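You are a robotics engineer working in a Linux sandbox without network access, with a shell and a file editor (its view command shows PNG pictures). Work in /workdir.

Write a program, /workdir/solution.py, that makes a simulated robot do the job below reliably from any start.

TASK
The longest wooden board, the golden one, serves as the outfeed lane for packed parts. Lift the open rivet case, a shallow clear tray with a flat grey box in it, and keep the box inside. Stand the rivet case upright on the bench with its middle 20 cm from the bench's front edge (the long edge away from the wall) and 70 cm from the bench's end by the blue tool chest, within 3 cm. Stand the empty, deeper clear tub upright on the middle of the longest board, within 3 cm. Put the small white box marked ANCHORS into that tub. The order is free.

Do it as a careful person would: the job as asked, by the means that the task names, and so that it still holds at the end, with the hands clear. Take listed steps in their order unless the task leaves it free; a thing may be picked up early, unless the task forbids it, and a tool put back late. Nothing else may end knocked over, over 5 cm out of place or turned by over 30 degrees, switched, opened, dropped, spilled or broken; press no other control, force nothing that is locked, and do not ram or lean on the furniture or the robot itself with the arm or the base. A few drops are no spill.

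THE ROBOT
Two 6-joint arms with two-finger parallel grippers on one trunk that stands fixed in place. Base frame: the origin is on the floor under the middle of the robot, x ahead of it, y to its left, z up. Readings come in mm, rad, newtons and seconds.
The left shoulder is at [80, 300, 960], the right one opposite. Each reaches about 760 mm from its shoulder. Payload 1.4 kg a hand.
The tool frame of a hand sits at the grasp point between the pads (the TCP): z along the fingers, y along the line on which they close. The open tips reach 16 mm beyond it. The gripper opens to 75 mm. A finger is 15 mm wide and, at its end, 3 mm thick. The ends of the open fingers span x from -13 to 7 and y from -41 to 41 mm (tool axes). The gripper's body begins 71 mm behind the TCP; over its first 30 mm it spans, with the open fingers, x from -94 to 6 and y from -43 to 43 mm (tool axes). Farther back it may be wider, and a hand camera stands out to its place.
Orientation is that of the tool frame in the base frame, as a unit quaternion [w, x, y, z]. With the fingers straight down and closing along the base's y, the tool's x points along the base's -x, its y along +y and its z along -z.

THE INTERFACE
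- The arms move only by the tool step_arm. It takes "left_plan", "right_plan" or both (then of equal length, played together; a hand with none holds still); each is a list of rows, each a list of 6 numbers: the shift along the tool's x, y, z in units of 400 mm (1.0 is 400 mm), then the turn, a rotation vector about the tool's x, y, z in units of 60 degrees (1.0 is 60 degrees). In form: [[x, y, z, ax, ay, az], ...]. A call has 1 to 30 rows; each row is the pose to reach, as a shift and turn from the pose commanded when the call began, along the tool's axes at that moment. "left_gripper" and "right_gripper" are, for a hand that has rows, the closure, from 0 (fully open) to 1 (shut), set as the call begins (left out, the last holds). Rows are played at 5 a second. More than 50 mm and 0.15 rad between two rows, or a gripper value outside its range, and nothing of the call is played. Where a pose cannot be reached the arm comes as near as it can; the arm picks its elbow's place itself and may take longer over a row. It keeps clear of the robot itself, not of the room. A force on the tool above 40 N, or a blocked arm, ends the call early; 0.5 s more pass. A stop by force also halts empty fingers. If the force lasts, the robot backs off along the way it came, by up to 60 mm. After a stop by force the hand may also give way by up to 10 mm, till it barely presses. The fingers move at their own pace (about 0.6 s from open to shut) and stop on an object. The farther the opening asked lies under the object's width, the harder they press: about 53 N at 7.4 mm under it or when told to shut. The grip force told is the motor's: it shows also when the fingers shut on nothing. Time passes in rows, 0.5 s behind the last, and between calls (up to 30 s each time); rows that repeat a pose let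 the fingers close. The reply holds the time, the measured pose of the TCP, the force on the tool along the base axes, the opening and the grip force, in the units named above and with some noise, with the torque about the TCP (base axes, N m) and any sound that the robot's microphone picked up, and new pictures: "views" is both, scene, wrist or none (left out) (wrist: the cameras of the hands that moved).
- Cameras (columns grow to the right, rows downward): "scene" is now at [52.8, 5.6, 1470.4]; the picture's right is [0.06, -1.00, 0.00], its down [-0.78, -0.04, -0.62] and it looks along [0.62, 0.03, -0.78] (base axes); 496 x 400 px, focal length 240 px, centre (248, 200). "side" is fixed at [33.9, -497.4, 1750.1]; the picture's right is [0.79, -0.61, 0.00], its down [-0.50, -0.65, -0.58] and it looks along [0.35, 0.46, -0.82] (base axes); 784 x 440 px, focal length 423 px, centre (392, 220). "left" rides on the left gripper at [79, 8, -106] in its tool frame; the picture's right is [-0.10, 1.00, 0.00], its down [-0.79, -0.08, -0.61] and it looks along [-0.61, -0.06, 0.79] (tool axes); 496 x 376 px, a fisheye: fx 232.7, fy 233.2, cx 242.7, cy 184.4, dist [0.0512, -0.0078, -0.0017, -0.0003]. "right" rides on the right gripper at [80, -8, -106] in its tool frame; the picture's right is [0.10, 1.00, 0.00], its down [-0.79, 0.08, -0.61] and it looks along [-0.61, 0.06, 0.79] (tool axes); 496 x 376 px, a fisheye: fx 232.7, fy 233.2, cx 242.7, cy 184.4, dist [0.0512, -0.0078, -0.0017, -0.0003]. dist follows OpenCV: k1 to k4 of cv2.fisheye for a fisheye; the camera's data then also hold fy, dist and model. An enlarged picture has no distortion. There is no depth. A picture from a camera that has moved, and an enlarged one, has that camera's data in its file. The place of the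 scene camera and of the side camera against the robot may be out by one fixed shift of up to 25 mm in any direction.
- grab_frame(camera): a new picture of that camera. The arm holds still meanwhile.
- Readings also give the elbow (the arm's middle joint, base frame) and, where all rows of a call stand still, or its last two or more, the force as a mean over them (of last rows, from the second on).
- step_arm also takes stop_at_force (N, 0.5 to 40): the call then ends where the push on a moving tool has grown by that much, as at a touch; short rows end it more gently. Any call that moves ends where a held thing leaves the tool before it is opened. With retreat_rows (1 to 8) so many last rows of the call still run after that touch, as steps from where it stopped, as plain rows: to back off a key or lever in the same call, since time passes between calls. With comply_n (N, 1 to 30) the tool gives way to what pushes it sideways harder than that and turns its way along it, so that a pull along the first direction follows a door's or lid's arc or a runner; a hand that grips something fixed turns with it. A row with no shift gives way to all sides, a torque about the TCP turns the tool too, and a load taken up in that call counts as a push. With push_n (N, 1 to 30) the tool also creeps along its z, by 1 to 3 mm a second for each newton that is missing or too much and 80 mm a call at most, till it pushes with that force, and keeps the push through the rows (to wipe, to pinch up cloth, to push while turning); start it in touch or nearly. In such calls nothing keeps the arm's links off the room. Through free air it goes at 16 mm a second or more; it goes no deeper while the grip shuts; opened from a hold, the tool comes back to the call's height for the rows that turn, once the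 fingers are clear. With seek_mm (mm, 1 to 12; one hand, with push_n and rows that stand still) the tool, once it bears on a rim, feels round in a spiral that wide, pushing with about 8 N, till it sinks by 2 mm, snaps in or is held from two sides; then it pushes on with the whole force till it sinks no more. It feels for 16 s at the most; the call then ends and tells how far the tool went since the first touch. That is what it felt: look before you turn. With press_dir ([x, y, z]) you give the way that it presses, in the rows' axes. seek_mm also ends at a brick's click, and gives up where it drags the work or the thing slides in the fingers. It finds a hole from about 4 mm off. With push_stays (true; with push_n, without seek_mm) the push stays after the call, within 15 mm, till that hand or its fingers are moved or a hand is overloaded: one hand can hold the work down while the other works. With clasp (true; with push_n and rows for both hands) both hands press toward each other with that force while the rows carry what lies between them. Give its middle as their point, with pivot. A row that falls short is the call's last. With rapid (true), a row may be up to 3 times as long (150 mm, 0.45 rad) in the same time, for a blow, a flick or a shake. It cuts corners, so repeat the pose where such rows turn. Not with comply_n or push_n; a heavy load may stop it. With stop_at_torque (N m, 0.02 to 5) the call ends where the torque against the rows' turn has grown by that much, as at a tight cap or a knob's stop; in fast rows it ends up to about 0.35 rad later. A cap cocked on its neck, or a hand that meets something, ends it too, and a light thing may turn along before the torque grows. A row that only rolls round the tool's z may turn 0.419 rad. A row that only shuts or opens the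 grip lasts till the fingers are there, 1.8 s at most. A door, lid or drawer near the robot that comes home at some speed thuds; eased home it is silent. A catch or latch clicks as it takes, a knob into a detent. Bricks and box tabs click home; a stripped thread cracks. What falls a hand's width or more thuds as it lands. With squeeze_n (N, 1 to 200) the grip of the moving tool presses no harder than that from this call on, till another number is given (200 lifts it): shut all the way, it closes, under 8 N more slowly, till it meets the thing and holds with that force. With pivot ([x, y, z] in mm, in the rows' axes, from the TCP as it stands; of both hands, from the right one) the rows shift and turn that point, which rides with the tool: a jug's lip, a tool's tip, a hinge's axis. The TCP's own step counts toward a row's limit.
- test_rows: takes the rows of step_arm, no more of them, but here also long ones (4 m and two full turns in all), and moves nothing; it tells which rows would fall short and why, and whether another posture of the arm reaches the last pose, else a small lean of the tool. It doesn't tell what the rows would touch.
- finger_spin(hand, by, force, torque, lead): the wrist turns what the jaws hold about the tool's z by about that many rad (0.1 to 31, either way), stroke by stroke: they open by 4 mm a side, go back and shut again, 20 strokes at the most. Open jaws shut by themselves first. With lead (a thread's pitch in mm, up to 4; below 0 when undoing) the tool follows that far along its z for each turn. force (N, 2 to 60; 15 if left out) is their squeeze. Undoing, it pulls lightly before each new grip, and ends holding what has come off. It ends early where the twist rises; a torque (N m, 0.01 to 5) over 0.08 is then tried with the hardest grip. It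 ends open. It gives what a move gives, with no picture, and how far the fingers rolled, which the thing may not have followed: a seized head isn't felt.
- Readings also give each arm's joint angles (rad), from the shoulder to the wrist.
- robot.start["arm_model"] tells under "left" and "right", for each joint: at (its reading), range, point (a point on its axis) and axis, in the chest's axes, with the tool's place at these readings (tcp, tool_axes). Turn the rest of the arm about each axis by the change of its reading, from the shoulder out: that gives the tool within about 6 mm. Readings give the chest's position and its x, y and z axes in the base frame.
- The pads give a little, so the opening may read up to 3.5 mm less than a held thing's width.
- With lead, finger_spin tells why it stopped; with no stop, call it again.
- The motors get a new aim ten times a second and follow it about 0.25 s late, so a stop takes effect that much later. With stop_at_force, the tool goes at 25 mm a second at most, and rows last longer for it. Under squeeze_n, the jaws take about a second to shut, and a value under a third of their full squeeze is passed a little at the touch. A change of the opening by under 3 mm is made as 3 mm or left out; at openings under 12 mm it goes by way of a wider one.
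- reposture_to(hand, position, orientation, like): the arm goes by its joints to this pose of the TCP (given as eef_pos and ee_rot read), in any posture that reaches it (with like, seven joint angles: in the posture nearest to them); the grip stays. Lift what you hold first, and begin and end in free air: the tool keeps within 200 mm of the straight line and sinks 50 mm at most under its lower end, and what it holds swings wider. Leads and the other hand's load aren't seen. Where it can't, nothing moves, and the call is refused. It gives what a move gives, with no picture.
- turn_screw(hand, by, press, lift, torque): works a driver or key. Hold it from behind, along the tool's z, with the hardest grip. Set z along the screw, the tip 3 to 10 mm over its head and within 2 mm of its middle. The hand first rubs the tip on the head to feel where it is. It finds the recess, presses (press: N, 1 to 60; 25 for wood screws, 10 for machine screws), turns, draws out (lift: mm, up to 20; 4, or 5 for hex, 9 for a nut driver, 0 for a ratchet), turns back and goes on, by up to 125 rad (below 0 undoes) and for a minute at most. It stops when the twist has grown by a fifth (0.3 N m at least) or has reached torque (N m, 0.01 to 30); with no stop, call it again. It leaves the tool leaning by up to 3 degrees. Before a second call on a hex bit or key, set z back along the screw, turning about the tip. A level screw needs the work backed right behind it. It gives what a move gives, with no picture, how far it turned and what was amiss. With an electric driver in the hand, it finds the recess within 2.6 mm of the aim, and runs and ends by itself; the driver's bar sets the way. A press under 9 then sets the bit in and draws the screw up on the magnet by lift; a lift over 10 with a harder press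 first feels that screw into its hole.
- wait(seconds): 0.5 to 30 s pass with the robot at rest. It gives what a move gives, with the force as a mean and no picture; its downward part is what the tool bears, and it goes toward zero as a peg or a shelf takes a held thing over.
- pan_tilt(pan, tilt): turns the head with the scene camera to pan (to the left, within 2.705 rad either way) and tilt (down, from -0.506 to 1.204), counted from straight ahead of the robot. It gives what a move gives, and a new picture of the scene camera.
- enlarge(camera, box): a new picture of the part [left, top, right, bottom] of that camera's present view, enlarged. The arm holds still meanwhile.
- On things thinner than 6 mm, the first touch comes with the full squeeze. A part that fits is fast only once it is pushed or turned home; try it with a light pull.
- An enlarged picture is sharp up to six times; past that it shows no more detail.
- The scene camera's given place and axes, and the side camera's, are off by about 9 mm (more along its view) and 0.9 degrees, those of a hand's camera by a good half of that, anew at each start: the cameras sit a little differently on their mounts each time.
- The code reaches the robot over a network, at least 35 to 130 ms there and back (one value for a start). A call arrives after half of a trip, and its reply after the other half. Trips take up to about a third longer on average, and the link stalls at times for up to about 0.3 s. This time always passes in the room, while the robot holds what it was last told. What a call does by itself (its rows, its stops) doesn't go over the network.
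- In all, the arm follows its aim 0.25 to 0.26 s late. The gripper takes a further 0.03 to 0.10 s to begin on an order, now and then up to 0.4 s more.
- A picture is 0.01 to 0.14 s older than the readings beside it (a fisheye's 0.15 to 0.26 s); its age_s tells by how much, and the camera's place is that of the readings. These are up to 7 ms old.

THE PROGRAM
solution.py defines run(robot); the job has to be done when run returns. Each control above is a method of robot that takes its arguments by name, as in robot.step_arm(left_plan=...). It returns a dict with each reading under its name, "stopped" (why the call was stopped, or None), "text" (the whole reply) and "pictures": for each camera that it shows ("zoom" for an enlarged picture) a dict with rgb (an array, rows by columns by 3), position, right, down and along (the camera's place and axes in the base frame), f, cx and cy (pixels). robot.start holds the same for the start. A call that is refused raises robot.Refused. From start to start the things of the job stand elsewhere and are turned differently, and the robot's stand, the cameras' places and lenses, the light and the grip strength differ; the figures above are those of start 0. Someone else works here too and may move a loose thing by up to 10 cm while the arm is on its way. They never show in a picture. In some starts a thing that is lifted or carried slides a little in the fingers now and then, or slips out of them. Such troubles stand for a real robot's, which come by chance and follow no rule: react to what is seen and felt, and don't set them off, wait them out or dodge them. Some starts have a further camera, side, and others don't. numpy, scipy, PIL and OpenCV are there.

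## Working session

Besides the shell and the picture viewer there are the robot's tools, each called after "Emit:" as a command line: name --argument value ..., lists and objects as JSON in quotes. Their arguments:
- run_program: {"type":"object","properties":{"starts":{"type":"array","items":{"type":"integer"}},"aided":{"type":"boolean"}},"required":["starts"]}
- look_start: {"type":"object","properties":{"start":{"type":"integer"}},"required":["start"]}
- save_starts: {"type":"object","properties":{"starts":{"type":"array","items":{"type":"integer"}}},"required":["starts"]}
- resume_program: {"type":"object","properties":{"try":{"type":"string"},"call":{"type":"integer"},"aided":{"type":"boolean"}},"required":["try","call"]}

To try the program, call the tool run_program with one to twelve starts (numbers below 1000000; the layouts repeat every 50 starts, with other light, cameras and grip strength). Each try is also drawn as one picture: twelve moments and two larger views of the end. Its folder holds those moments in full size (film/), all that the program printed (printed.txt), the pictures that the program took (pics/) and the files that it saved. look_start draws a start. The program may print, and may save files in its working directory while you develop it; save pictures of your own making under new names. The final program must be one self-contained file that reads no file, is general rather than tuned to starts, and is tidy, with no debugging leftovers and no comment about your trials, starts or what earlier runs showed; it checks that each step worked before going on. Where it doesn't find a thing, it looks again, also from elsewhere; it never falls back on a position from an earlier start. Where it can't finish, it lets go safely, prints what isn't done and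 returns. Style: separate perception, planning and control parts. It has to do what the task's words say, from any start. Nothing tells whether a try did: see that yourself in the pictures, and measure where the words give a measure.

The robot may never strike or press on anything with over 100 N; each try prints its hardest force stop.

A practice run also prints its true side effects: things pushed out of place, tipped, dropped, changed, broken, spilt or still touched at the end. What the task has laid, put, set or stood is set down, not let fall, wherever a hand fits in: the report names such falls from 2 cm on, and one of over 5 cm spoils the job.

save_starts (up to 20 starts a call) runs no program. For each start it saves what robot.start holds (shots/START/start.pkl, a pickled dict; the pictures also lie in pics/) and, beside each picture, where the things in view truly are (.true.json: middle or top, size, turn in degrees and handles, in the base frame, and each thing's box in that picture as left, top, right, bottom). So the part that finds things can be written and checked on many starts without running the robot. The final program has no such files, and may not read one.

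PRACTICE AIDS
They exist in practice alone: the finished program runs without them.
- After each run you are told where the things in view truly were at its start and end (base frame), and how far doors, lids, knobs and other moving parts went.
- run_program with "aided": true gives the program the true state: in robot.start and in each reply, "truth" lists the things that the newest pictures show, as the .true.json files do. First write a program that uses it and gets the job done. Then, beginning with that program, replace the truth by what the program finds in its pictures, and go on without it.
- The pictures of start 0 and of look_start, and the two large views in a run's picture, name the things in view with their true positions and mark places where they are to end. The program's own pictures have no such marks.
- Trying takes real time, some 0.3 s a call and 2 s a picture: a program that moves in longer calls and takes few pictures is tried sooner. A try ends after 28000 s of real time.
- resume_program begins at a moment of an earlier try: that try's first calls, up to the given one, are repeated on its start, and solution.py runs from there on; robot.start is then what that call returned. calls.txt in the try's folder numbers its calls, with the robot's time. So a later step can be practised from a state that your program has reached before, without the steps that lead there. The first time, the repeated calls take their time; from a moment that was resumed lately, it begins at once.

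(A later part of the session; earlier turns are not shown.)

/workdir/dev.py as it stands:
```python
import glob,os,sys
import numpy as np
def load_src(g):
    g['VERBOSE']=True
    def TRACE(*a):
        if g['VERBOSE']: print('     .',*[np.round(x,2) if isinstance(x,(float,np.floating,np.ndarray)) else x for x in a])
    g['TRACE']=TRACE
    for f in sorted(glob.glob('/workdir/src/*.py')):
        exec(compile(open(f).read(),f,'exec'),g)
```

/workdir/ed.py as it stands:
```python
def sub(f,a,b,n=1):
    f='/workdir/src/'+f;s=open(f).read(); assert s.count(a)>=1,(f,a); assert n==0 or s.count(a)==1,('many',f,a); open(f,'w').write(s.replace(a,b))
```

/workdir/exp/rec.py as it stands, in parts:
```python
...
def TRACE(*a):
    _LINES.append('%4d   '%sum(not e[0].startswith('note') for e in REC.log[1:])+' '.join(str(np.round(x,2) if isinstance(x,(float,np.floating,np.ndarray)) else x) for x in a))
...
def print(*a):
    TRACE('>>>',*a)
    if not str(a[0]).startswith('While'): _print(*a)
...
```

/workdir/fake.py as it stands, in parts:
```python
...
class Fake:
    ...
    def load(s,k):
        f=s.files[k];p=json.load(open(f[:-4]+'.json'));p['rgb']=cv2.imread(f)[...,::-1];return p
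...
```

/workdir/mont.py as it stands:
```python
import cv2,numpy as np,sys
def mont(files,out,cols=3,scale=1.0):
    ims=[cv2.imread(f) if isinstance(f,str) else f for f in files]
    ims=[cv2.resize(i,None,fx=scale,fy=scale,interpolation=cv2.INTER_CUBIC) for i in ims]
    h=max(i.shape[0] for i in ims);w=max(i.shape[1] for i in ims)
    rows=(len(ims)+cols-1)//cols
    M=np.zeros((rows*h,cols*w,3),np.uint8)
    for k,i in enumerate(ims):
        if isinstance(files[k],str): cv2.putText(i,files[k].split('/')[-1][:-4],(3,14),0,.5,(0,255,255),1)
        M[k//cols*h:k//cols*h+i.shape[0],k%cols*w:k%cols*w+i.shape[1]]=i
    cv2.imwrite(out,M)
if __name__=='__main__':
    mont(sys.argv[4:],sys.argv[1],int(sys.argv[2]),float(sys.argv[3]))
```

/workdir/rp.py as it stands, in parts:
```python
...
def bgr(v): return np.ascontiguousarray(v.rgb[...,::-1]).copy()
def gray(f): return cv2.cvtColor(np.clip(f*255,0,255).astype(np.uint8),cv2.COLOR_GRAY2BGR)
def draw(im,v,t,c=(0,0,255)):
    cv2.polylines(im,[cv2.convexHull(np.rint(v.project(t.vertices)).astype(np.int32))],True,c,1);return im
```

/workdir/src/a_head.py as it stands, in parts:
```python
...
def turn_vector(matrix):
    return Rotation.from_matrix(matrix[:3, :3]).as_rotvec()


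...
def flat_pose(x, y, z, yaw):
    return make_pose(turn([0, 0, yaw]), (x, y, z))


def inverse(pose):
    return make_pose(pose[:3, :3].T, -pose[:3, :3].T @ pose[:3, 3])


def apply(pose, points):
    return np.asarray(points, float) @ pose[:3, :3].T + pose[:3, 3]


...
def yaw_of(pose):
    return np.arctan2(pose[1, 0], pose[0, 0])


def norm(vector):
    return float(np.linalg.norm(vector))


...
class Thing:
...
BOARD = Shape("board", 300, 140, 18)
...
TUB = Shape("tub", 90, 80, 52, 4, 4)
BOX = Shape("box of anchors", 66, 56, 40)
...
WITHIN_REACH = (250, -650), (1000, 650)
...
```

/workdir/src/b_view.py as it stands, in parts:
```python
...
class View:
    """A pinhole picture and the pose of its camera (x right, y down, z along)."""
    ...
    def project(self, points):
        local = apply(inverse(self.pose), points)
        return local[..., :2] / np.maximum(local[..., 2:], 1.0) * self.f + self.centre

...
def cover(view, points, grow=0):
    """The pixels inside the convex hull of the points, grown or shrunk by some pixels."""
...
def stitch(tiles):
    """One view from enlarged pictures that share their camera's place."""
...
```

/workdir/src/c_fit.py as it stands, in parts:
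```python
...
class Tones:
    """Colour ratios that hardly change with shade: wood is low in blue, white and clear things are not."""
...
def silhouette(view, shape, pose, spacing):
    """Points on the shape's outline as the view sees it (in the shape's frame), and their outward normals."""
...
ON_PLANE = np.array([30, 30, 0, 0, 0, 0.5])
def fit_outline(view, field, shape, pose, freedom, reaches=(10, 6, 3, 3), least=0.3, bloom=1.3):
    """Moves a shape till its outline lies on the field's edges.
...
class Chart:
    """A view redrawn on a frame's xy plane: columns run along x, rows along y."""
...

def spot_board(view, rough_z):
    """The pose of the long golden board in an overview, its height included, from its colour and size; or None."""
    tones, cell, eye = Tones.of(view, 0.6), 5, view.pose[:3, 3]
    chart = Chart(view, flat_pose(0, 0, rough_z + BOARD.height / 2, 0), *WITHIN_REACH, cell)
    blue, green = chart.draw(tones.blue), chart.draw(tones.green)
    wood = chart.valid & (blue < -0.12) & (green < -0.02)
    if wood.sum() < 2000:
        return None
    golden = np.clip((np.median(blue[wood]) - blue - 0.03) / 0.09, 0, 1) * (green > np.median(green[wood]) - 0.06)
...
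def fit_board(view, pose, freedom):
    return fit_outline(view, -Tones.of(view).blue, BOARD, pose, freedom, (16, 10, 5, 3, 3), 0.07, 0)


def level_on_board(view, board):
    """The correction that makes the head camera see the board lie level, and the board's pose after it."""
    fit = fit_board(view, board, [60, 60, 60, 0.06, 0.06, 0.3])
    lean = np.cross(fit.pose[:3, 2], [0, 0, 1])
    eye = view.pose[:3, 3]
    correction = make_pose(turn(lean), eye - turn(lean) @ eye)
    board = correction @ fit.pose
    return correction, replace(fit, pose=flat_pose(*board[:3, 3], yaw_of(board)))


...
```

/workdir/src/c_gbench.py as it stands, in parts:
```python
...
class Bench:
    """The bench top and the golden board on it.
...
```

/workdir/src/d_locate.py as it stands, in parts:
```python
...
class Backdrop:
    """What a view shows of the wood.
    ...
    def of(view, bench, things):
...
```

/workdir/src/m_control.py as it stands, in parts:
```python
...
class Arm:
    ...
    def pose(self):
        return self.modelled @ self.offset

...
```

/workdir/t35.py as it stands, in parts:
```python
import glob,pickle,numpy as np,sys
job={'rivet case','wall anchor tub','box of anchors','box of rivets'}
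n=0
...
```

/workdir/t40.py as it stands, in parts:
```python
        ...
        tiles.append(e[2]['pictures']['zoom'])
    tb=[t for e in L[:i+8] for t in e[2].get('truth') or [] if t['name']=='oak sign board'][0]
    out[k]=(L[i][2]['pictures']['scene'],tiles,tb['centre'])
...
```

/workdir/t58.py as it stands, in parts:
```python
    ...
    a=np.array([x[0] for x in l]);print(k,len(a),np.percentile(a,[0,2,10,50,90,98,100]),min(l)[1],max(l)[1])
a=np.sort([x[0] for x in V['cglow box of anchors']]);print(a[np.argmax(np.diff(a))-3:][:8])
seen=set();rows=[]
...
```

```bash
cd /workdir && cat > t62.py <<'E'
from rp import *
import rp,pickle
rp.VERBOSE=True
D=pickle.load(open('boards.pkl','rb'))
ims=[]
for k in map(int,sys.argv[1:]):
    sc,tiles,c=D[k];ov=View.of(sc);v=stitch([View.of(p) for p in tiles]);b=spot_board(ov,920)
    f=fit_board(v,b,[60,60,60,.06,.06,.3]);print(k,f.support,f.pose[:3,3],np.degrees(np.arccos(f.pose[2,2])))
    im=draw(bgr(v),v,Thing(BOARD,f.pose));im=draw(im,v,Thing(BOARD,b),(255,0,0))
    ims.append(cv2.resize(np.hstack([im,gray(-Tones.of(v).blue*1.3)]),(1700,int(1700*im.shape[0]/im.shape[1]/2))))
cv2.imwrite('/tmp/a.png',np.vstack(ims))
E
OMP_NUM_THREADS=1 python3 t62.py 38 21
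```

```text
     . spot 0.9 0.48 0.48 932.34
     . spot 0.95 0.46 0.48 932.32
     . spot 1.0 0.58 0.8 920.11
     . spot 1.05 0.64 0.8 920.19
     . spot 1.1 0.6 0.78 920.33
38 0.5301204819277109 [ 580.42 -263.23  925.13] 4.030119188197613
     . spot 0.9 0.55 0.53 935.57
     . spot 0.95 0.51 0.53 935.91
     . spot 1.0 0.58 0.87 901.51
     . spot 1.05 0.57 0.88 901.62
     . spot 1.1 0.56 0.71 1013.02
21 0.7074235807860262 [ 648.45 -106.12  904.49] 1.037570911908779
```

View /tmp/a.png

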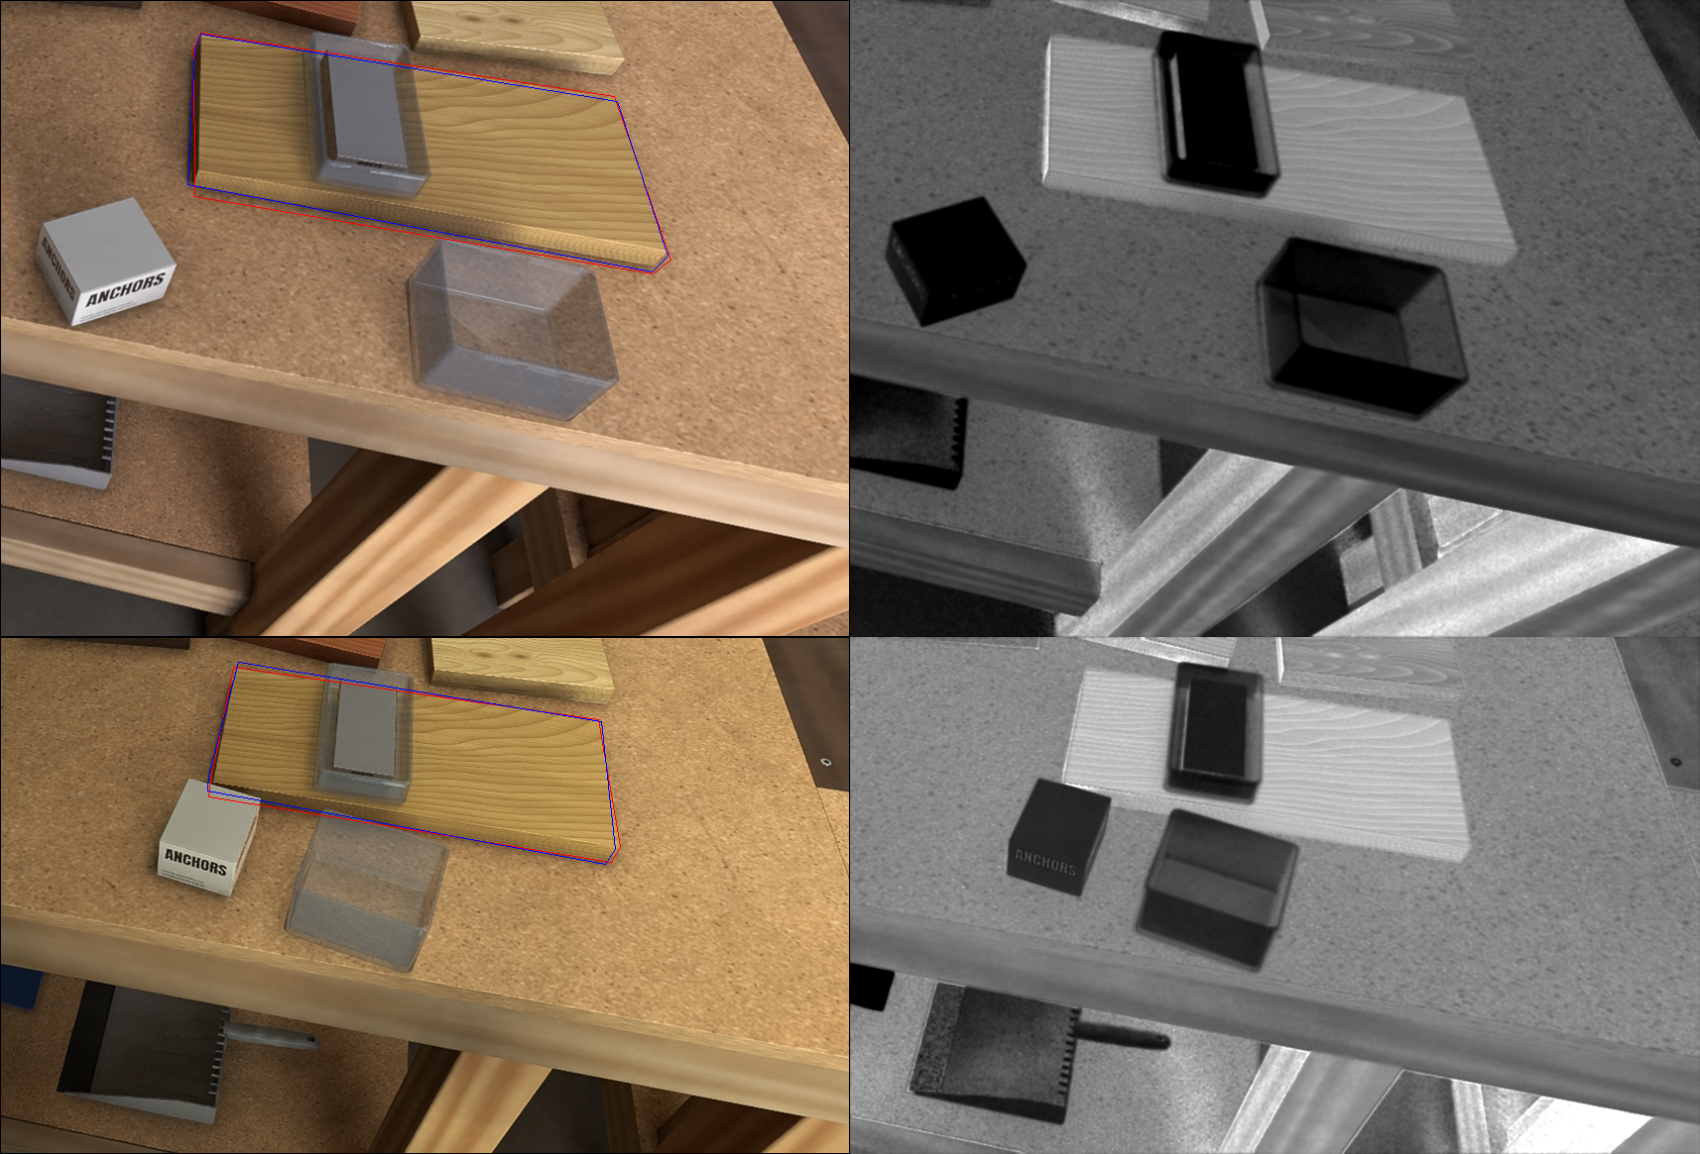

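```bash
cd /workdir && cat > t63.py <<'E'
# data: truth of things at the first scan
from rp import *
import glob,os,pickle
out={}
for d in sorted(glob.glob('runs/*/log.pkl'),reverse=True):
    run=d.split('/')[1];k=int(run.split('start')[1])
    if k in out or run<'008': continue
    L=[e for e in lg.load(run) if not e[0].startswith('note')]
    i=[n for n,e in enumerate(L) if e[0]=='pan_tilt'][0];T={}
    for e in L[:i+5]:
        for t in e[2].get('truth') or []: T[t['name']]=t
    out[k]=T
pickle.dump(out,open('truths.pkl','wb'));print(len(out))
E
OMP_NUM_THREADS=1 python3 t63.py
python3 - <<'E'
from ed import sub
import re
s=open('/workdir/src/c_fit.py').read()
a=s.index('def spot_board');b=s.index('def level_on_board')
new='''def wood_only(view, tones, usual):
    """The view less the white, grey and clear things in it; usual is the blue tone of the bench."""
    covered = cv2.morphologyEx((tones.blue > 0.6 * usual).astype(np.uint8), cv2.MORPH_OPEN, np.ones((3, 3), np.uint8))
    return replace(view, valid=view.valid * (1 - cv2.dilate(covered, np.ones((2 * int(view.f / 300) + 1,) * 2))))


def spot_board(view, rough_z):
    """The pose of the long golden board in an overview, its height included, from its colour and size; or None."""
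    tones, cell, eye = Tones.of(view, 0.6), 5, view.pose[:3, 3]
    chart = Chart(view, flat_pose(0, 0, rough_z + BOARD.height / 2, 0), *WITHIN_REACH, cell)
    blue, green = chart.draw(tones.blue), chart.draw(tones.green)
    wood = chart.valid & (blue < -0.12) & (green < -0.02)
    if wood.sum() < 2000:
        return None
    usual = np.median(blue[wood])
    view = wood_only(view, tones, usual)
    golden = np.clip((usual - blue - 0.03) / 0.12, 0, 1) * (green > np.median(green[wood]) - 0.06)
    golden = (np.where(chart.draw(view.valid) > 0, golden, 0.35) * chart.valid).astype(np.float32)

    def match(scale, yaw):
        kernel = np.zeros((2, 91, 91), np.uint8)
        for layer, rim in zip(kernel, (0, 40)):
            size = (np.array([BOARD.length, BOARD.width]) * scale + rim) / cell
            cv2.fillConvexPoly(layer, np.rint(cv2.boxPoints(((45, 45), size, np.degrees(yaw)))).astype(np.int32), 1)
        inside, ring = kernel[0].astype(np.float32), (kernel[1] - kernel[0]).astype(np.float32)
        score = cv2.filter2D(golden, -1, inside / inside.sum() - ring / ring.sum(), borderType=cv2.BORDER_CONSTANT)
        _, value, _, (column, row) = cv2.minMaxLoc(score)
        return value, flat_pose(*(eye + (chart.points[row, column] - eye) / scale - [0, 0, BOARD.height / 2]), yaw)

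    fits = []
    for scale, quarter in itertools.product((0.9, 0.95, 1.0, 1.05, 1.1), (0, 90)):
        yaws = np.radians(quarter + np.arange(-42, 43, 6))
        value, pose = max((match(scale, yaw) for yaw in yaws), key=lambda found: found[0])
        fit = fit_outline(view, -tones.blue, BOARD, pose, [60, 60, 60, 0, 0, 0.3], (6, 4, 3, 2), 0.05, 0)
        TRACE('spot', scale, quarter, value, fit.support, fit.seen, fit.pose[:3, 3])
        if value > 0.2 and fit.support > 0.45 and fit.seen > 0.4 and abs(fit.pose[2, 3] - rough_z) < 75:
            fits.append((value + fit.support, fit.pose))
    return max(fits, key=lambda found: found[0])[1] if fits else None


def fit_board(view, pose, freedom):
    tones = Tones.of(view)
    around = cover(view, Thing(BOARD, pose).vertices, 40) & ~cover(view, Thing(BOARD, pose).vertices) & (view.valid > 0)
    view = wood_only(view, tones, np.median(tones.blue[around]) if around.any() else 0)
    return fit_outline(view, -tones.blue, BOARD, pose, freedom, (16, 10, 5, 3, 3), 0.07, 0)


'''
open('/workdir/src/c_fit.py','w').write(s[:a]+new+s[b:]) if 'def level_on_board' in s else None
E
grep -n "def spot_board\|def wood_only" src/*.py
```

```text
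71
src/c_fit.py:108:def wood_only(view, tones, usual):
src/c_fit.py:114:def spot_board(view, rough_z):
```

```bash
cd /workdir && cat > t64.py <<'E'
from rp import *
import rp,pickle
LOG=[];rp.TRACE=lambda *a:LOG.append(a)
D=pickle.load(open('boards.pkl','rb'));TR=pickle.load(open('truths.pkl','rb'))
O={}
import glob
O['TRACE']=lambda *a:None
for f in sorted(glob.glob('old/src7/*.py')): exec(compile(open(f).read(),f,'exec'),O)
def errs(v,cor,f,T):
    if not T: return []
    v=replace(v,pose=cor@v.pose);tb=T['oak sign board']
    true=flat_pose(*tb['centre'][:2],920,np.radians(tb['yaw']))
    fp=f.pose if np.cos(yaw_of(f.pose)-yaw_of(true))>0 else f.pose@flat_pose(0,0,0,np.pi)
    M=fp@inverse(true);out=[]
    bench=Bench(M@flat_pose(tb['centre'][0]-205,0,920,0),None,None,Thing(BOARD,fp))
    bd=Backdrop.of(v,bench,[])
    for n,s in(('box of anchors',BOX),('wall anchor tub',TUB)):
        t=T[n];best=None
        for dy in(0,90):
            p=M@flat_pose(*t['centre'][:2],920,np.radians(t['yaw']+dy))
            g=fit_outline(v,bd.grey,s,p,ON_PLANE,(16,10,5,3,3))
            if best is None or g.support>best.support: best=g
        if best.support>0.7 and best.seen>0.7: out.append(norm((best.pose-p)[:2,3]))
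    return out
EO=[];EN=[]
for k,(sc,tiles,c) in sorted(D.items()):
    LOG.clear();ov=View.of(sc);v=stitch([View.of(p) for p in tiles]);t0=time.time();b=spot_board(ov,920);dt=time.time()-t0
    if b is None: print(k,None);continue
    good=[a for a in LOG if norm((a[6]-c)[:2])<60 and a[2]==90];bad=[a for a in LOG if not any(a is g for g in good)]
    bg=max(good,key=lambda a:a[3]+a[4]);bb=max(bad,key=lambda a:a[3]+a[4])
    cor,f=level_on_board(v,b);oc,of=O['level_on_board'](v,b)
    eo,en=errs(v,oc,of,TR.get(k)),errs(v,cor,f,TR.get(k));EO+=eo;EN+=en
    print('%3d good %.2f %.2f %.2f bad %.2f %.2f %.2f | sup %.2f (%.2f) seen %.2f lean %.1f (%.1f)'%(k,*bg[3:6],*bb[3:6],f.support,of.support,f.seen,np.degrees(norm(turn_vector(cor))),np.degrees(norm(turn_vector(oc)))),np.rint(f.pose[:3,3]-c+[0,0,9]).astype(int),np.round(en,1),np.round(eo,1),'%.1fs'%dt)
print(np.mean(EO),np.max(EO),np.mean(EN),np.max(EN))
E
OMP_NUM_THREADS=1 python3 t64.py
```

```text
  0 good 0.64 0.87 0.77 bad 0.46 0.51 0.84 | sup 0.92 (0.75) seen 0.81 lean 0.6 (0.6) [-19  -1  -1] [ 1.4  0.5] [ 1.5  0.5] 0.5s
  1 good 0.66 0.98 0.84 bad 0.46 0.54 0.86 | sup 0.96 (0.89) seen 0.89 lean 0.9 (0.8) [  1  -1 -15] [ 2.5  0.8] [ 2.5  0.8] 0.5s
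  2 good 0.62 0.96 0.76 bad 0.45 0.57 0.82 | sup 0.94 (0.78) seen 0.79 lean 0.6 (0.6) [ 4 -1 -9] [ 2.3  1.5] [ 2.3  1.5] 0.5s
  3 good 0.57 0.91 0.73 bad 0.42 0.62 0.90 | sup 0.85 (0.70) seen 0.77 lean 0.7 (0.7) [-2  1 -4] [ 2.1  1.6] [ 2.2  1.7] 0.5s
  4 good 0.61 0.89 0.75 bad 0.44 0.56 0.73 | sup 0.87 (0.71) seen 0.79 lean 0.9 (0.9) [ 0  3 -6] [ 2.3  1.6] [ 2.3  1.6] 0.5s
  5 good 0.58 1.00 0.67 bad 0.46 0.74 0.71 | sup 0.92 (0.73) seen 0.75 lean 0.7 (0.8) [ 5 20 -5] [ 2.3  1. ] [ 2.4  1. ] 0.5s
  6 good 0.62 0.98 0.83 bad 0.42 0.69 0.71 | sup 0.94 (0.83) seen 0.85 lean 0.7 (0.7) [ 11 -11 -12] [ 0.5  0.6] [ 0.4  0.5] 0.5s
  7 good 0.62 0.98 0.84 bad 0.48 0.47 0.78 | sup 0.93 (0.82) seen 0.86 lean 1.2 (1.1) [  3  19   6] [ 1.3  0.4] [ 1.4  0.4] 0.5s
  8 good 0.61 0.98 0.75 bad 0.42 0.62 0.52 | sup 0.97 (0.85) seen 0.83 lean 1.1 (1.1) [-7 10  1] [ 1.2  1.1] [ 1.1  1.1] 0.5s
  9 good 0.65 0.94 0.78 bad 0.47 0.57 0.91 | sup 0.91 (0.80) seen 0.84 lean 1.0 (1.0) [  9  19   2] [ 2.5  1.7] [ 2.5  1.7] 0.5s
 10 good 0.61 0.94 0.75 bad 0.45 0.52 0.81 | sup 0.80 (0.66) seen 0.79 lean 0.2 (0.2) [-19  -4  -9] [ 1.5  1.7] [ 1.6  1.7] 0.4s
 11 good 0.64 0.96 0.85 bad 0.48 0.61 0.81 | sup 0.93 (0.83) seen 0.88 lean 0.5 (0.5) [  1  -1 -13] [ 1.   0.5] [ 1.   0.5] 0.4s
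 12 good 0.58 0.91 0.80 bad 0.49 0.55 0.73 | sup 0.77 (0.66) seen 0.83 lean 0.4 (0.4) [  5 -11 -16] [ 1.5  1.9] [ 1.5  1.8] 0.4s
 13 good 0.63 0.98 0.90 bad 0.41 0.60 0.91 | sup 0.94 (0.87) seen 0.91 lean 0.3 (0.3) [-6 -1 11] [ 1.8  0.2] [ 1.8  0.2] 0.5s
 14 good 0.63 0.96 0.84 bad 0.45 0.60 0.85 | sup 0.96 (0.84) seen 0.85 lean 0.2 (0.2) [-12  13   6] [ 2.1  0.5] [ 2.   0.4] 0.4s
 15 good 0.62 0.96 0.80 bad 0.49 0.61 0.81 | sup 0.95 (0.79) seen 0.81 lean 1.0 (1.0) [ 0 12 -4] [ 1.4  0.9] [ 1.4  0.9] 0.4s
 16 good 0.60 0.93 0.79 bad 0.50 0.57 0.84 | sup 0.74 (0.62) seen 0.81 lean 0.9 (0.8) [  8  10 -13] [ 0.9  1.4] [ 0.9  1.4] 0.4s
 17 good 0.62 0.98 0.77 bad 0.50 0.53 0.73 | sup 0.82 (0.70) seen 0.81 lean 0.2 (0.2) [  7  -5 -10] [ 0.5  0.6] [ 0.5  0.6] 0.4s
 18 good 0.56 0.98 0.80 bad 0.51 0.63 0.81 | sup 0.96 (0.83) seen 0.83 lean 1.5 (1.5) [  2  10 -13] [ 2.2  0.4] [ 2.3  0.3] 0.4s
 19 good 0.59 0.96 0.77 bad 0.47 0.50 0.84 | sup 0.93 (0.76) seen 0.80 lean 1.0 (1.0) [ -6 -16  -9] [ 0.6  0.2] [ 0.6  0.2] 0.5s
 20 good 0.61 0.94 0.82 bad 0.58 0.62 0.86 | sup 0.90 (0.78) seen 0.85 lean 2.0 (2.1) [ 0  0  0] [] [] 0.4s
 21 good 0.59 0.94 0.67 bad 0.55 0.55 0.74 | sup 0.90 (0.71) seen 0.73 lean 1.1 (1.0) [ 0  0  0] [] [] 0.4s
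 22 good 0.62 0.95 0.79 bad 0.43 0.59 0.82 | sup 0.81 (0.72) seen 0.83 lean 0.7 (0.7) [ 0  0  0] [] [] 0.5s
 23 good 0.63 0.88 0.73 bad 0.48 0.43 0.85 | sup 0.95 (0.80) seen 0.80 lean 0.8 (0.8) [-3  1 -3] [ 1.6  1. ] [ 1.6  1. ] 0.4s
 24 good 0.62 0.93 0.75 bad 0.47 0.47 0.83 | sup 0.86 (0.71) seen 0.79 lean 0.3 (0.3) [ 21  -1 -12] [ 1.8  1.2] [ 1.8  1.1] 0.5s
 25 good 0.60 1.00 0.77 bad 0.44 0.51 0.69 | sup 0.96 (0.82) seen 0.82 lean 0.6 (0.6) [ 0  0  0] [] [] 0.5s
 26 good 0.60 0.93 0.77 bad 0.49 0.54 0.87 | sup 0.94 (0.76) seen 0.80 lean 0.3 (0.4) [-11  16   0] [ 1.2  0.7] [ 1.2  0.7] 0.5s
 27 good 0.60 0.94 0.77 bad 0.47 0.48 0.91 | sup 0.97 (0.78) seen 0.78 lean 0.3 (0.3) [ 0  0  0] [] [] 0.5s
 28 good 0.64 0.94 0.83 bad 0.43 0.71 0.71 | sup 0.98 (0.87) seen 0.87 lean 0.1 (0.1) [ 0  0  0] [] [] 0.5s
 29 good 0.55 0.95 0.79 bad 0.50 0.64 0.82 | sup 0.97 (0.78) seen 0.79 lean 0.2 (0.2) [ 0  0  0] [] [] 0.5s
 30 good 0.60 0.89 0.83 bad 0.56 0.62 0.88 | sup 0.88 (0.79) seen 0.86 lean 0.5 (0.5) [ 0  0  0] [] [] 0.5s
 31 good 0.62 0.95 0.70 bad 0.46 0.67 0.57 | sup 0.98 (0.80) seen 0.77 lean 0.9 (0.9) [ 0  0  0] [] [] 0.5s
 32 good 0.64 0.96 0.81 bad 0.44 0.57 0.67 | sup 0.93 (0.82) seen 0.85 lean 1.1 (1.1) [ 0  0  0] [] [] 0.5s
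 33 good 0.61 0.98 0.70 bad 0.38 0.70 0.69 | sup 0.98 (0.80) seen 0.77 lean 1.0 (1.0) [ 0  0  0] [] [] 0.5s
 34 good 0.57 0.88 0.78 bad 0.54 0.61 0.87 | sup 0.95 (0.78) seen 0.79 lean 0.3 (0.3) [ 0  0  0] [] [] 0.5s
 35 good 0.58 0.89 0.80 bad 0.49 0.61 0.86 | sup 0.91 (0.78) seen 0.82 lean 0.9 (0.9) [ 0  0  0] [] [] 0.5s
 36 good 0.61 0.94 0.82 bad 0.40 0.69 0.80 | sup 0.84 (0.76) seen 0.86 lean 1.2 (1.2) [-1 -1  0] [] [] 0.5s
 37 good 0.65 0.93 0.84 bad 0.41 0.69 0.84 | sup 0.98 (0.87) seen 0.87 lean 2.1 (2.1) [  0 -13  -7] [ 0.9  0.4] [ 0.9  0.4] 0.5s
 38 good 0.61 0.88 0.77 bad 0.44 0.62 0.55 | sup 0.68 (0.53) seen 0.89 lean 1.0 (4.0) [ 36  14   5] [] [] 0.5s
 39 good 0.62 0.98 0.70 bad 0.47 0.58 0.95 | sup 0.94 (0.82) seen 0.80 lean 0.7 (0.7) [ 0  0  0] [] [] 0.5s
 50 good 0.58 0.89 0.79 bad 0.48 0.61 0.75 | sup 0.76 (0.61) seen 0.80 lean 1.0 (1.0) [-11 -24   2] [ 2.   2.2] [ 2.   2.2] 0.5s
 51 good 0.63 0.95 0.80 bad 0.50 0.62 0.64 | sup 0.97 (0.89) seen 0.89 lean 0.9 (0.9) [ 11   1 -15] [ 2.4  0.8] [ 2.4  0.8] 0.5s
 54 good 0.59 0.90 0.75 bad 0.41 0.53 0.71 | sup 0.95 (0.77) seen 0.78 lean 1.0 (1.0) [ 14   5 -17] [ 2.2  1.6] [ 2.2  1.6] 0.5s
 55 good 0.54 0.93 0.73 bad 0.51 0.57 0.79 | sup 0.95 (0.78) seen 0.76 lean 0.7 (0.7) [-15  -5   2] [ 2.4  0.8] [ 2.4  0.8] 0.5s
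 56 good 0.61 0.96 0.84 bad 0.44 0.59 0.88 | sup 0.82 (0.73) seen 0.85 lean 0.4 (0.3) [10 12 -6] [ 0.8  1.4] [ 0.8  1.3] 0.5s
 58 good 0.39 0.80 0.76 bad 0.33 0.56 0.67 | sup 0.93 (0.82) seen 0.81 lean 0.8 (0.8) [19 -6 -6] [ 1.2  1.1] [ 1.2  1.1] 0.5s
 59 good 0.64 0.98 0.78 bad 0.48 0.61 0.84 | sup 0.95 (0.87) seen 0.86 lean 0.6 (0.5) [-12   6 -13] [ 2.7  2.1] [ 2.7  2.1] 0.5s
 61 good 0.59 0.90 0.85 bad 0.47 0.65 0.74 | sup 0.83 (0.74) seen 0.86 lean 1.0 (1.0) [-8 -6 -1] [ 0.1  1.2] [ 0.1  1.1] 0.5s
 63 good 0.64 0.98 0.90 bad 0.41 0.70 0.63 | sup 0.96 (0.88) seen 0.91 lean 0.7 (0.7) [ 27   9 -18] [ 2.5  0.8] [ 2.4  0.8] 0.5s
 66 good 0.60 0.93 0.77 bad 0.49 0.63 0.83 | sup 0.88 (0.79) seen 0.83 lean 0.4 (0.4) [ -2   0 -15] [ 1.4  0.6] [ 1.5  0.6] 0.5s
 68 good 0.62 0.95 0.81 bad 0.44 0.54 0.76 | sup 0.84 (0.72) seen 0.83 lean 0.6 (0.7) [  1 -12   6] [ 1.9  1. ] [ 1.9  1. ] 0.5s
 69 good 0.57 0.95 0.74 bad 0.56 0.62 0.84 | sup 0.98 (0.82) seen 0.80 lean 0.6 (0.6) [ 7  5 -6] [ 1.5  0.6] [ 1.5  0.6] 0.5s
 70 good 0.62 0.97 0.83 bad 0.45 0.63 0.90 | sup 0.95 (0.82) seen 0.84 lean 0.9 (0.9) [16  3 -2] [ 2.5  0.9] [ 2.5  1. ] 0.5s
 71 good 0.54 0.97 0.69 bad 0.51 0.57 0.81 | sup 0.92 (0.74) seen 0.74 lean 0.9 (1.0) [ 5  1  7] [ 2.1  1.3] [ 2.   1.2] 0.5s
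 72 good 0.63 0.98 0.75 bad 0.45 0.49 0.79 | sup 0.93 (0.82) seen 0.83 lean 1.1 (1.2) [-21  -8   6] [ 2.   0.9] [ 2.  1.] 0.5s
 73 good 0.62 0.98 0.73 bad 0.49 0.51 0.83 | sup 0.83 (0.68) seen 0.79 lean 0.6 (0.6) [ 3 -7 -5] [ 1.5  1.7] [ 1.5  1.7] 0.5s
 74 good 0.61 0.95 0.76 bad 0.44 0.60 0.90 | sup 0.79 (0.67) seen 0.82 lean 1.6 (1.6) [-22  12  -6] [ 1.7  0.9] [ 1.7  0.9] 0.5s
 75 good 0.61 0.96 0.75 bad 0.42 0.64 0.74 | sup 0.96 (0.82) seen 0.82 lean 0.5 (0.5) [ 2 19 -2] [ 1.6  0.9] [ 1.7  0.9] 0.5s
 76 good 0.48 0.94 0.74 bad 0.34 0.77 0.81 | sup 0.95 (0.77) seen 0.79 lean 0.8 (0.8) [-1 17  8] [ 2.2  0.7] [ 2.2  0.7] 0.5s
 77 good 0.60 0.93 0.79 bad 0.44 0.48 0.79 | sup 0.92 (0.74) seen 0.79 lean 0.8 (0.9) [ 1 -9 -9] [ 2.   0.5] [ 2.   0.5] 0.5s
 78 good 0.62 0.98 0.80 bad 0.37 0.60 0.52 | sup 0.99 (0.89) seen 0.85 lean 0.8 (0.8) [-7  0 -5] [ 1.4  0.8] [ 1.3  0.8] 0.5s
 79 good 0.55 0.93 0.77 bad 0.40 0.61 0.83 | sup 0.99 (0.80) seen 0.79 lean 1.0 (1.0) [14 -7 -9] [ 1.4  0.5] [ 1.4  0.5] 0.5s
 87 good 0.63 0.98 0.85 bad 0.44 0.60 0.69 | sup 0.96 (0.86) seen 0.86 lean 1.2 (1.2) [ 7 -5 -5] [ 0.4  0.5] [ 0.4  0.4] 0.4s
100 good 0.60 0.95 0.79 bad 0.48 0.53 0.78 | sup 0.61 (0.47) seen 0.79 lean 1.7 (1.3) [  7  -9 -26] [ 2.8  2.8] [ 2.9  2.2] 0.5s
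101 good 0.65 0.96 0.85 bad 0.47 0.70 0.86 | sup 0.92 (0.84) seen 0.91 lean 1.1 (1.1) [-16   1 -14] [ 2.   0.6] [ 2.   0.6] 0.5s
102 good 0.61 0.89 0.76 bad 0.45 0.56 0.81 | sup 0.79 (0.67) seen 0.80 lean 0.8 (0.8) [ 12  15 -12] [ 2.   2.2] [ 2.   2.2] 0.5s
103 good 0.59 0.93 0.72 bad 0.55 0.56 0.78 | sup 0.90 (0.73) seen 0.77 lean 1.0 (1.0) [ 19  14   0] [ 2.6  1.1] [ 2.6  1.1] 0.5s
104 good 0.58 0.90 0.75 bad 0.41 0.58 0.79 | sup 0.89 (0.74) seen 0.80 lean 0.3 (0.3) [-11 -10  -2] [ 1.9  1.3] [ 2.   1.3] 0.4s
105 good 0.58 0.95 0.69 bad 0.47 0.62 0.67 | sup 0.93 (0.75) seen 0.75 lean 0.7 (0.7) [ 9 12 -2] [ 2.6  1.1] [ 2.6  1.2] 0.4s
106 good 0.63 1.00 0.83 bad 0.44 0.58 0.84 | sup 0.91 (0.82) seen 0.86 lean 0.2 (0.2) [ -6  12 -19] [ 1.3  0.6] [ 1.3  0.6] 0.4s
107 good 0.63 1.00 0.79 bad 0.45 0.49 0.85 | sup 0.95 (0.85) seen 0.86 lean 0.4 (0.4) [ -8 -20  -2] [ 2.4  1. ] [ 2.4  1. ] 0.4s
108 good 0.62 1.00 0.73 bad 0.43 0.76 0.68 | sup 0.98 (0.86) seen 0.82 lean 0.7 (0.7) [10  3 -3] [ 1.3  0.8] [ 1.2  0.8] 0.4s
109 good 0.64 1.00 0.78 bad 0.44 0.61 0.90 | sup 0.98 (0.90) seen 0.86 lean 1.0 (1.1) [-20  18   3] [ 2.6  1.8] [ 2.6  1.9] 0.4s
110 good 0.60 0.98 0.77 bad 0.41 0.55 0.80 | sup 0.95 (0.76) seen 0.78 lean 0.8 (0.8) [21 16 -4] [ 2.2  1.1] [ 2.3  1.1] 0.5s
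111 good 0.57 0.96 0.84 bad 0.48 0.70 0.72 | sup 0.92 (0.81) seen 0.87 lean 1.1 (1.1) [  9  19   5] [ 1.1  0.5] [ 1.2  0.6] 0.5s
112 good 0.61 0.93 0.77 bad 0.49 0.64 0.76 | sup 0.96 (0.81) seen 0.82 lean 0.5 (0.6) [18 15 -6] [ 2.6  1. ] [ 2.6  1. ] 0.4s
113 good 0.63 0.96 0.89 bad 0.44 0.62 0.89 | sup 0.73 (0.67) seen 0.91 lean 1.9 (2.0) [-23 -32 -13] [ 1.1  1. ] [ 1.1  1. ] 0.5s
114 good 0.64 0.96 0.86 bad 0.45 0.58 0.88 | sup 0.94 (0.83) seen 0.85 lean 0.6 (0.6) [-15  -8   9] [ 2.   0.5] [ 1.9  0.4] 0.4s
115 good 0.61 0.94 0.79 bad 0.44 0.63 0.88 | sup 0.96 (0.81) seen 0.80 lean 0.5 (0.5) [  3 -15  -5] [ 0.9  0.4] [ 0.9  0.4] 0.4s
116 good 0.55 0.98 0.76 bad 0.50 0.57 0.81 | sup 0.85 (0.74) seen 0.83 lean 1.2 (1.2) [  0 -22   0] [ 0.6] [ 0.5] 0.5s
117 good 0.63 0.93 0.75 bad 0.48 0.63 0.96 | sup 0.91 (0.76) seen 0.79 lean 0.1 (0.1) [13  8 -6] [ 1.1  0.7] [ 1.1  0.5] 0.4s
118 good 0.59 0.93 0.83 bad 0.46 0.71 0.73 | sup 0.92 (0.79) seen 0.83 lean 0.9 (0.8) [ -6  -1 -11] [ 2.1  0.6] [ 2.1  0.5] 0.5s
119 good 0.62 0.94 0.77 bad 0.50 0.53 0.94 | sup 0.81 (0.67) seen 0.81 lean 0.8 (0.8) [-21   6   2] [ 0.7  0.6] [ 0.8  0.6] 0.4s
120 good 0.59 0.96 0.82 bad 0.45 0.52 0.85 | sup 0.80 (0.68) seen 0.84 lean 0.3 (0.3) [-13  -9  -4] [ 1.4  1.3] [ 1.5  1.1] 0.5s
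121 good 0.58 0.97 0.70 bad 0.46 0.59 0.84 | sup 0.82 (0.65) seen 0.73 lean 1.0 (1.0) [ 6  4 -1] [ 2.4  1.5] [ 2.4  1.5] 0.5s
122 good 0.63 0.97 0.77 bad 0.47 0.58 0.69 | sup 0.88 (0.80) seen 0.83 lean 0.8 (0.9) [-16 -13 -10] [ 2.1  0.8] [ 2.2  0.8] 0.5s
123 good 0.64 0.96 0.75 bad 0.48 0.55 0.88 | sup 0.93 (0.78) seen 0.81 lean 0.9 (0.9) [-4  6 10] [ 2.1  0.8] [ 2.1  0.8] 0.5s
1.3495777722765596 2.8510966463358516 1.3620877690509166 2.8104028710609823
```

```bash
cd /workdir && cat > t65.py <<'E'
from rp import *
import rp,pickle
rp.VERBOSE=False
D=pickle.load(open('boards.pkl','rb'))
ims=[]
for k in map(int,sys.argv[1:]):
    sc,tiles,c=D[k];ov=View.of(sc);v=stitch([View.of(p) for p in tiles]);b=spot_board(ov,920)
    f=fit_board(v,b,[60,60,60,.06,.06,.3]);print(k,f.support,f.pose[:3,3],np.degrees(np.arccos(f.pose[2,2])))
    px=v.project(Thing(BOARD,f.pose).vertices);lo=np.maximum(px.min(0).astype(int)-20,0);hi=px.max(0).astype(int)+20
    a,g=bgr(v),gray(-Tones.of(v).blue*1.3)
    pts,_=silhouette(v,BOARD,f.pose,12)
    out=[]
    for im in(a,g):
        s=850/(hi[0]-lo[0]);im=cv2.resize(im[lo[1]:hi[1],lo[0]:hi[0]],None,fx=s,fy=s,interpolation=cv2.INTER_CUBIC)[:,:848].copy()
        for p in v.project(apply(f.pose,pts)): cv2.circle(im,tuple(np.rint((p-lo+.5)*s-.5).astype(int).tolist()),1,(0,0,255),-1)
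        out.append(im)
    ims.append(np.hstack(out))
cv2.imwrite('/tmp/a.png',np.vstack(ims))
E
OMP_NUM_THREADS=1 python3 t65.py 38 100 113
```

```text
38 0.6805555555555556 [ 591.67 -266.36  917.47] 0.983789825548297
100 0.6075949367088608 [563.5  -34.73 907.58] 1.6833330203478298
113 0.7318181818181818 [ 560.51 -180.58  907.15] 1.9467301812336284
```

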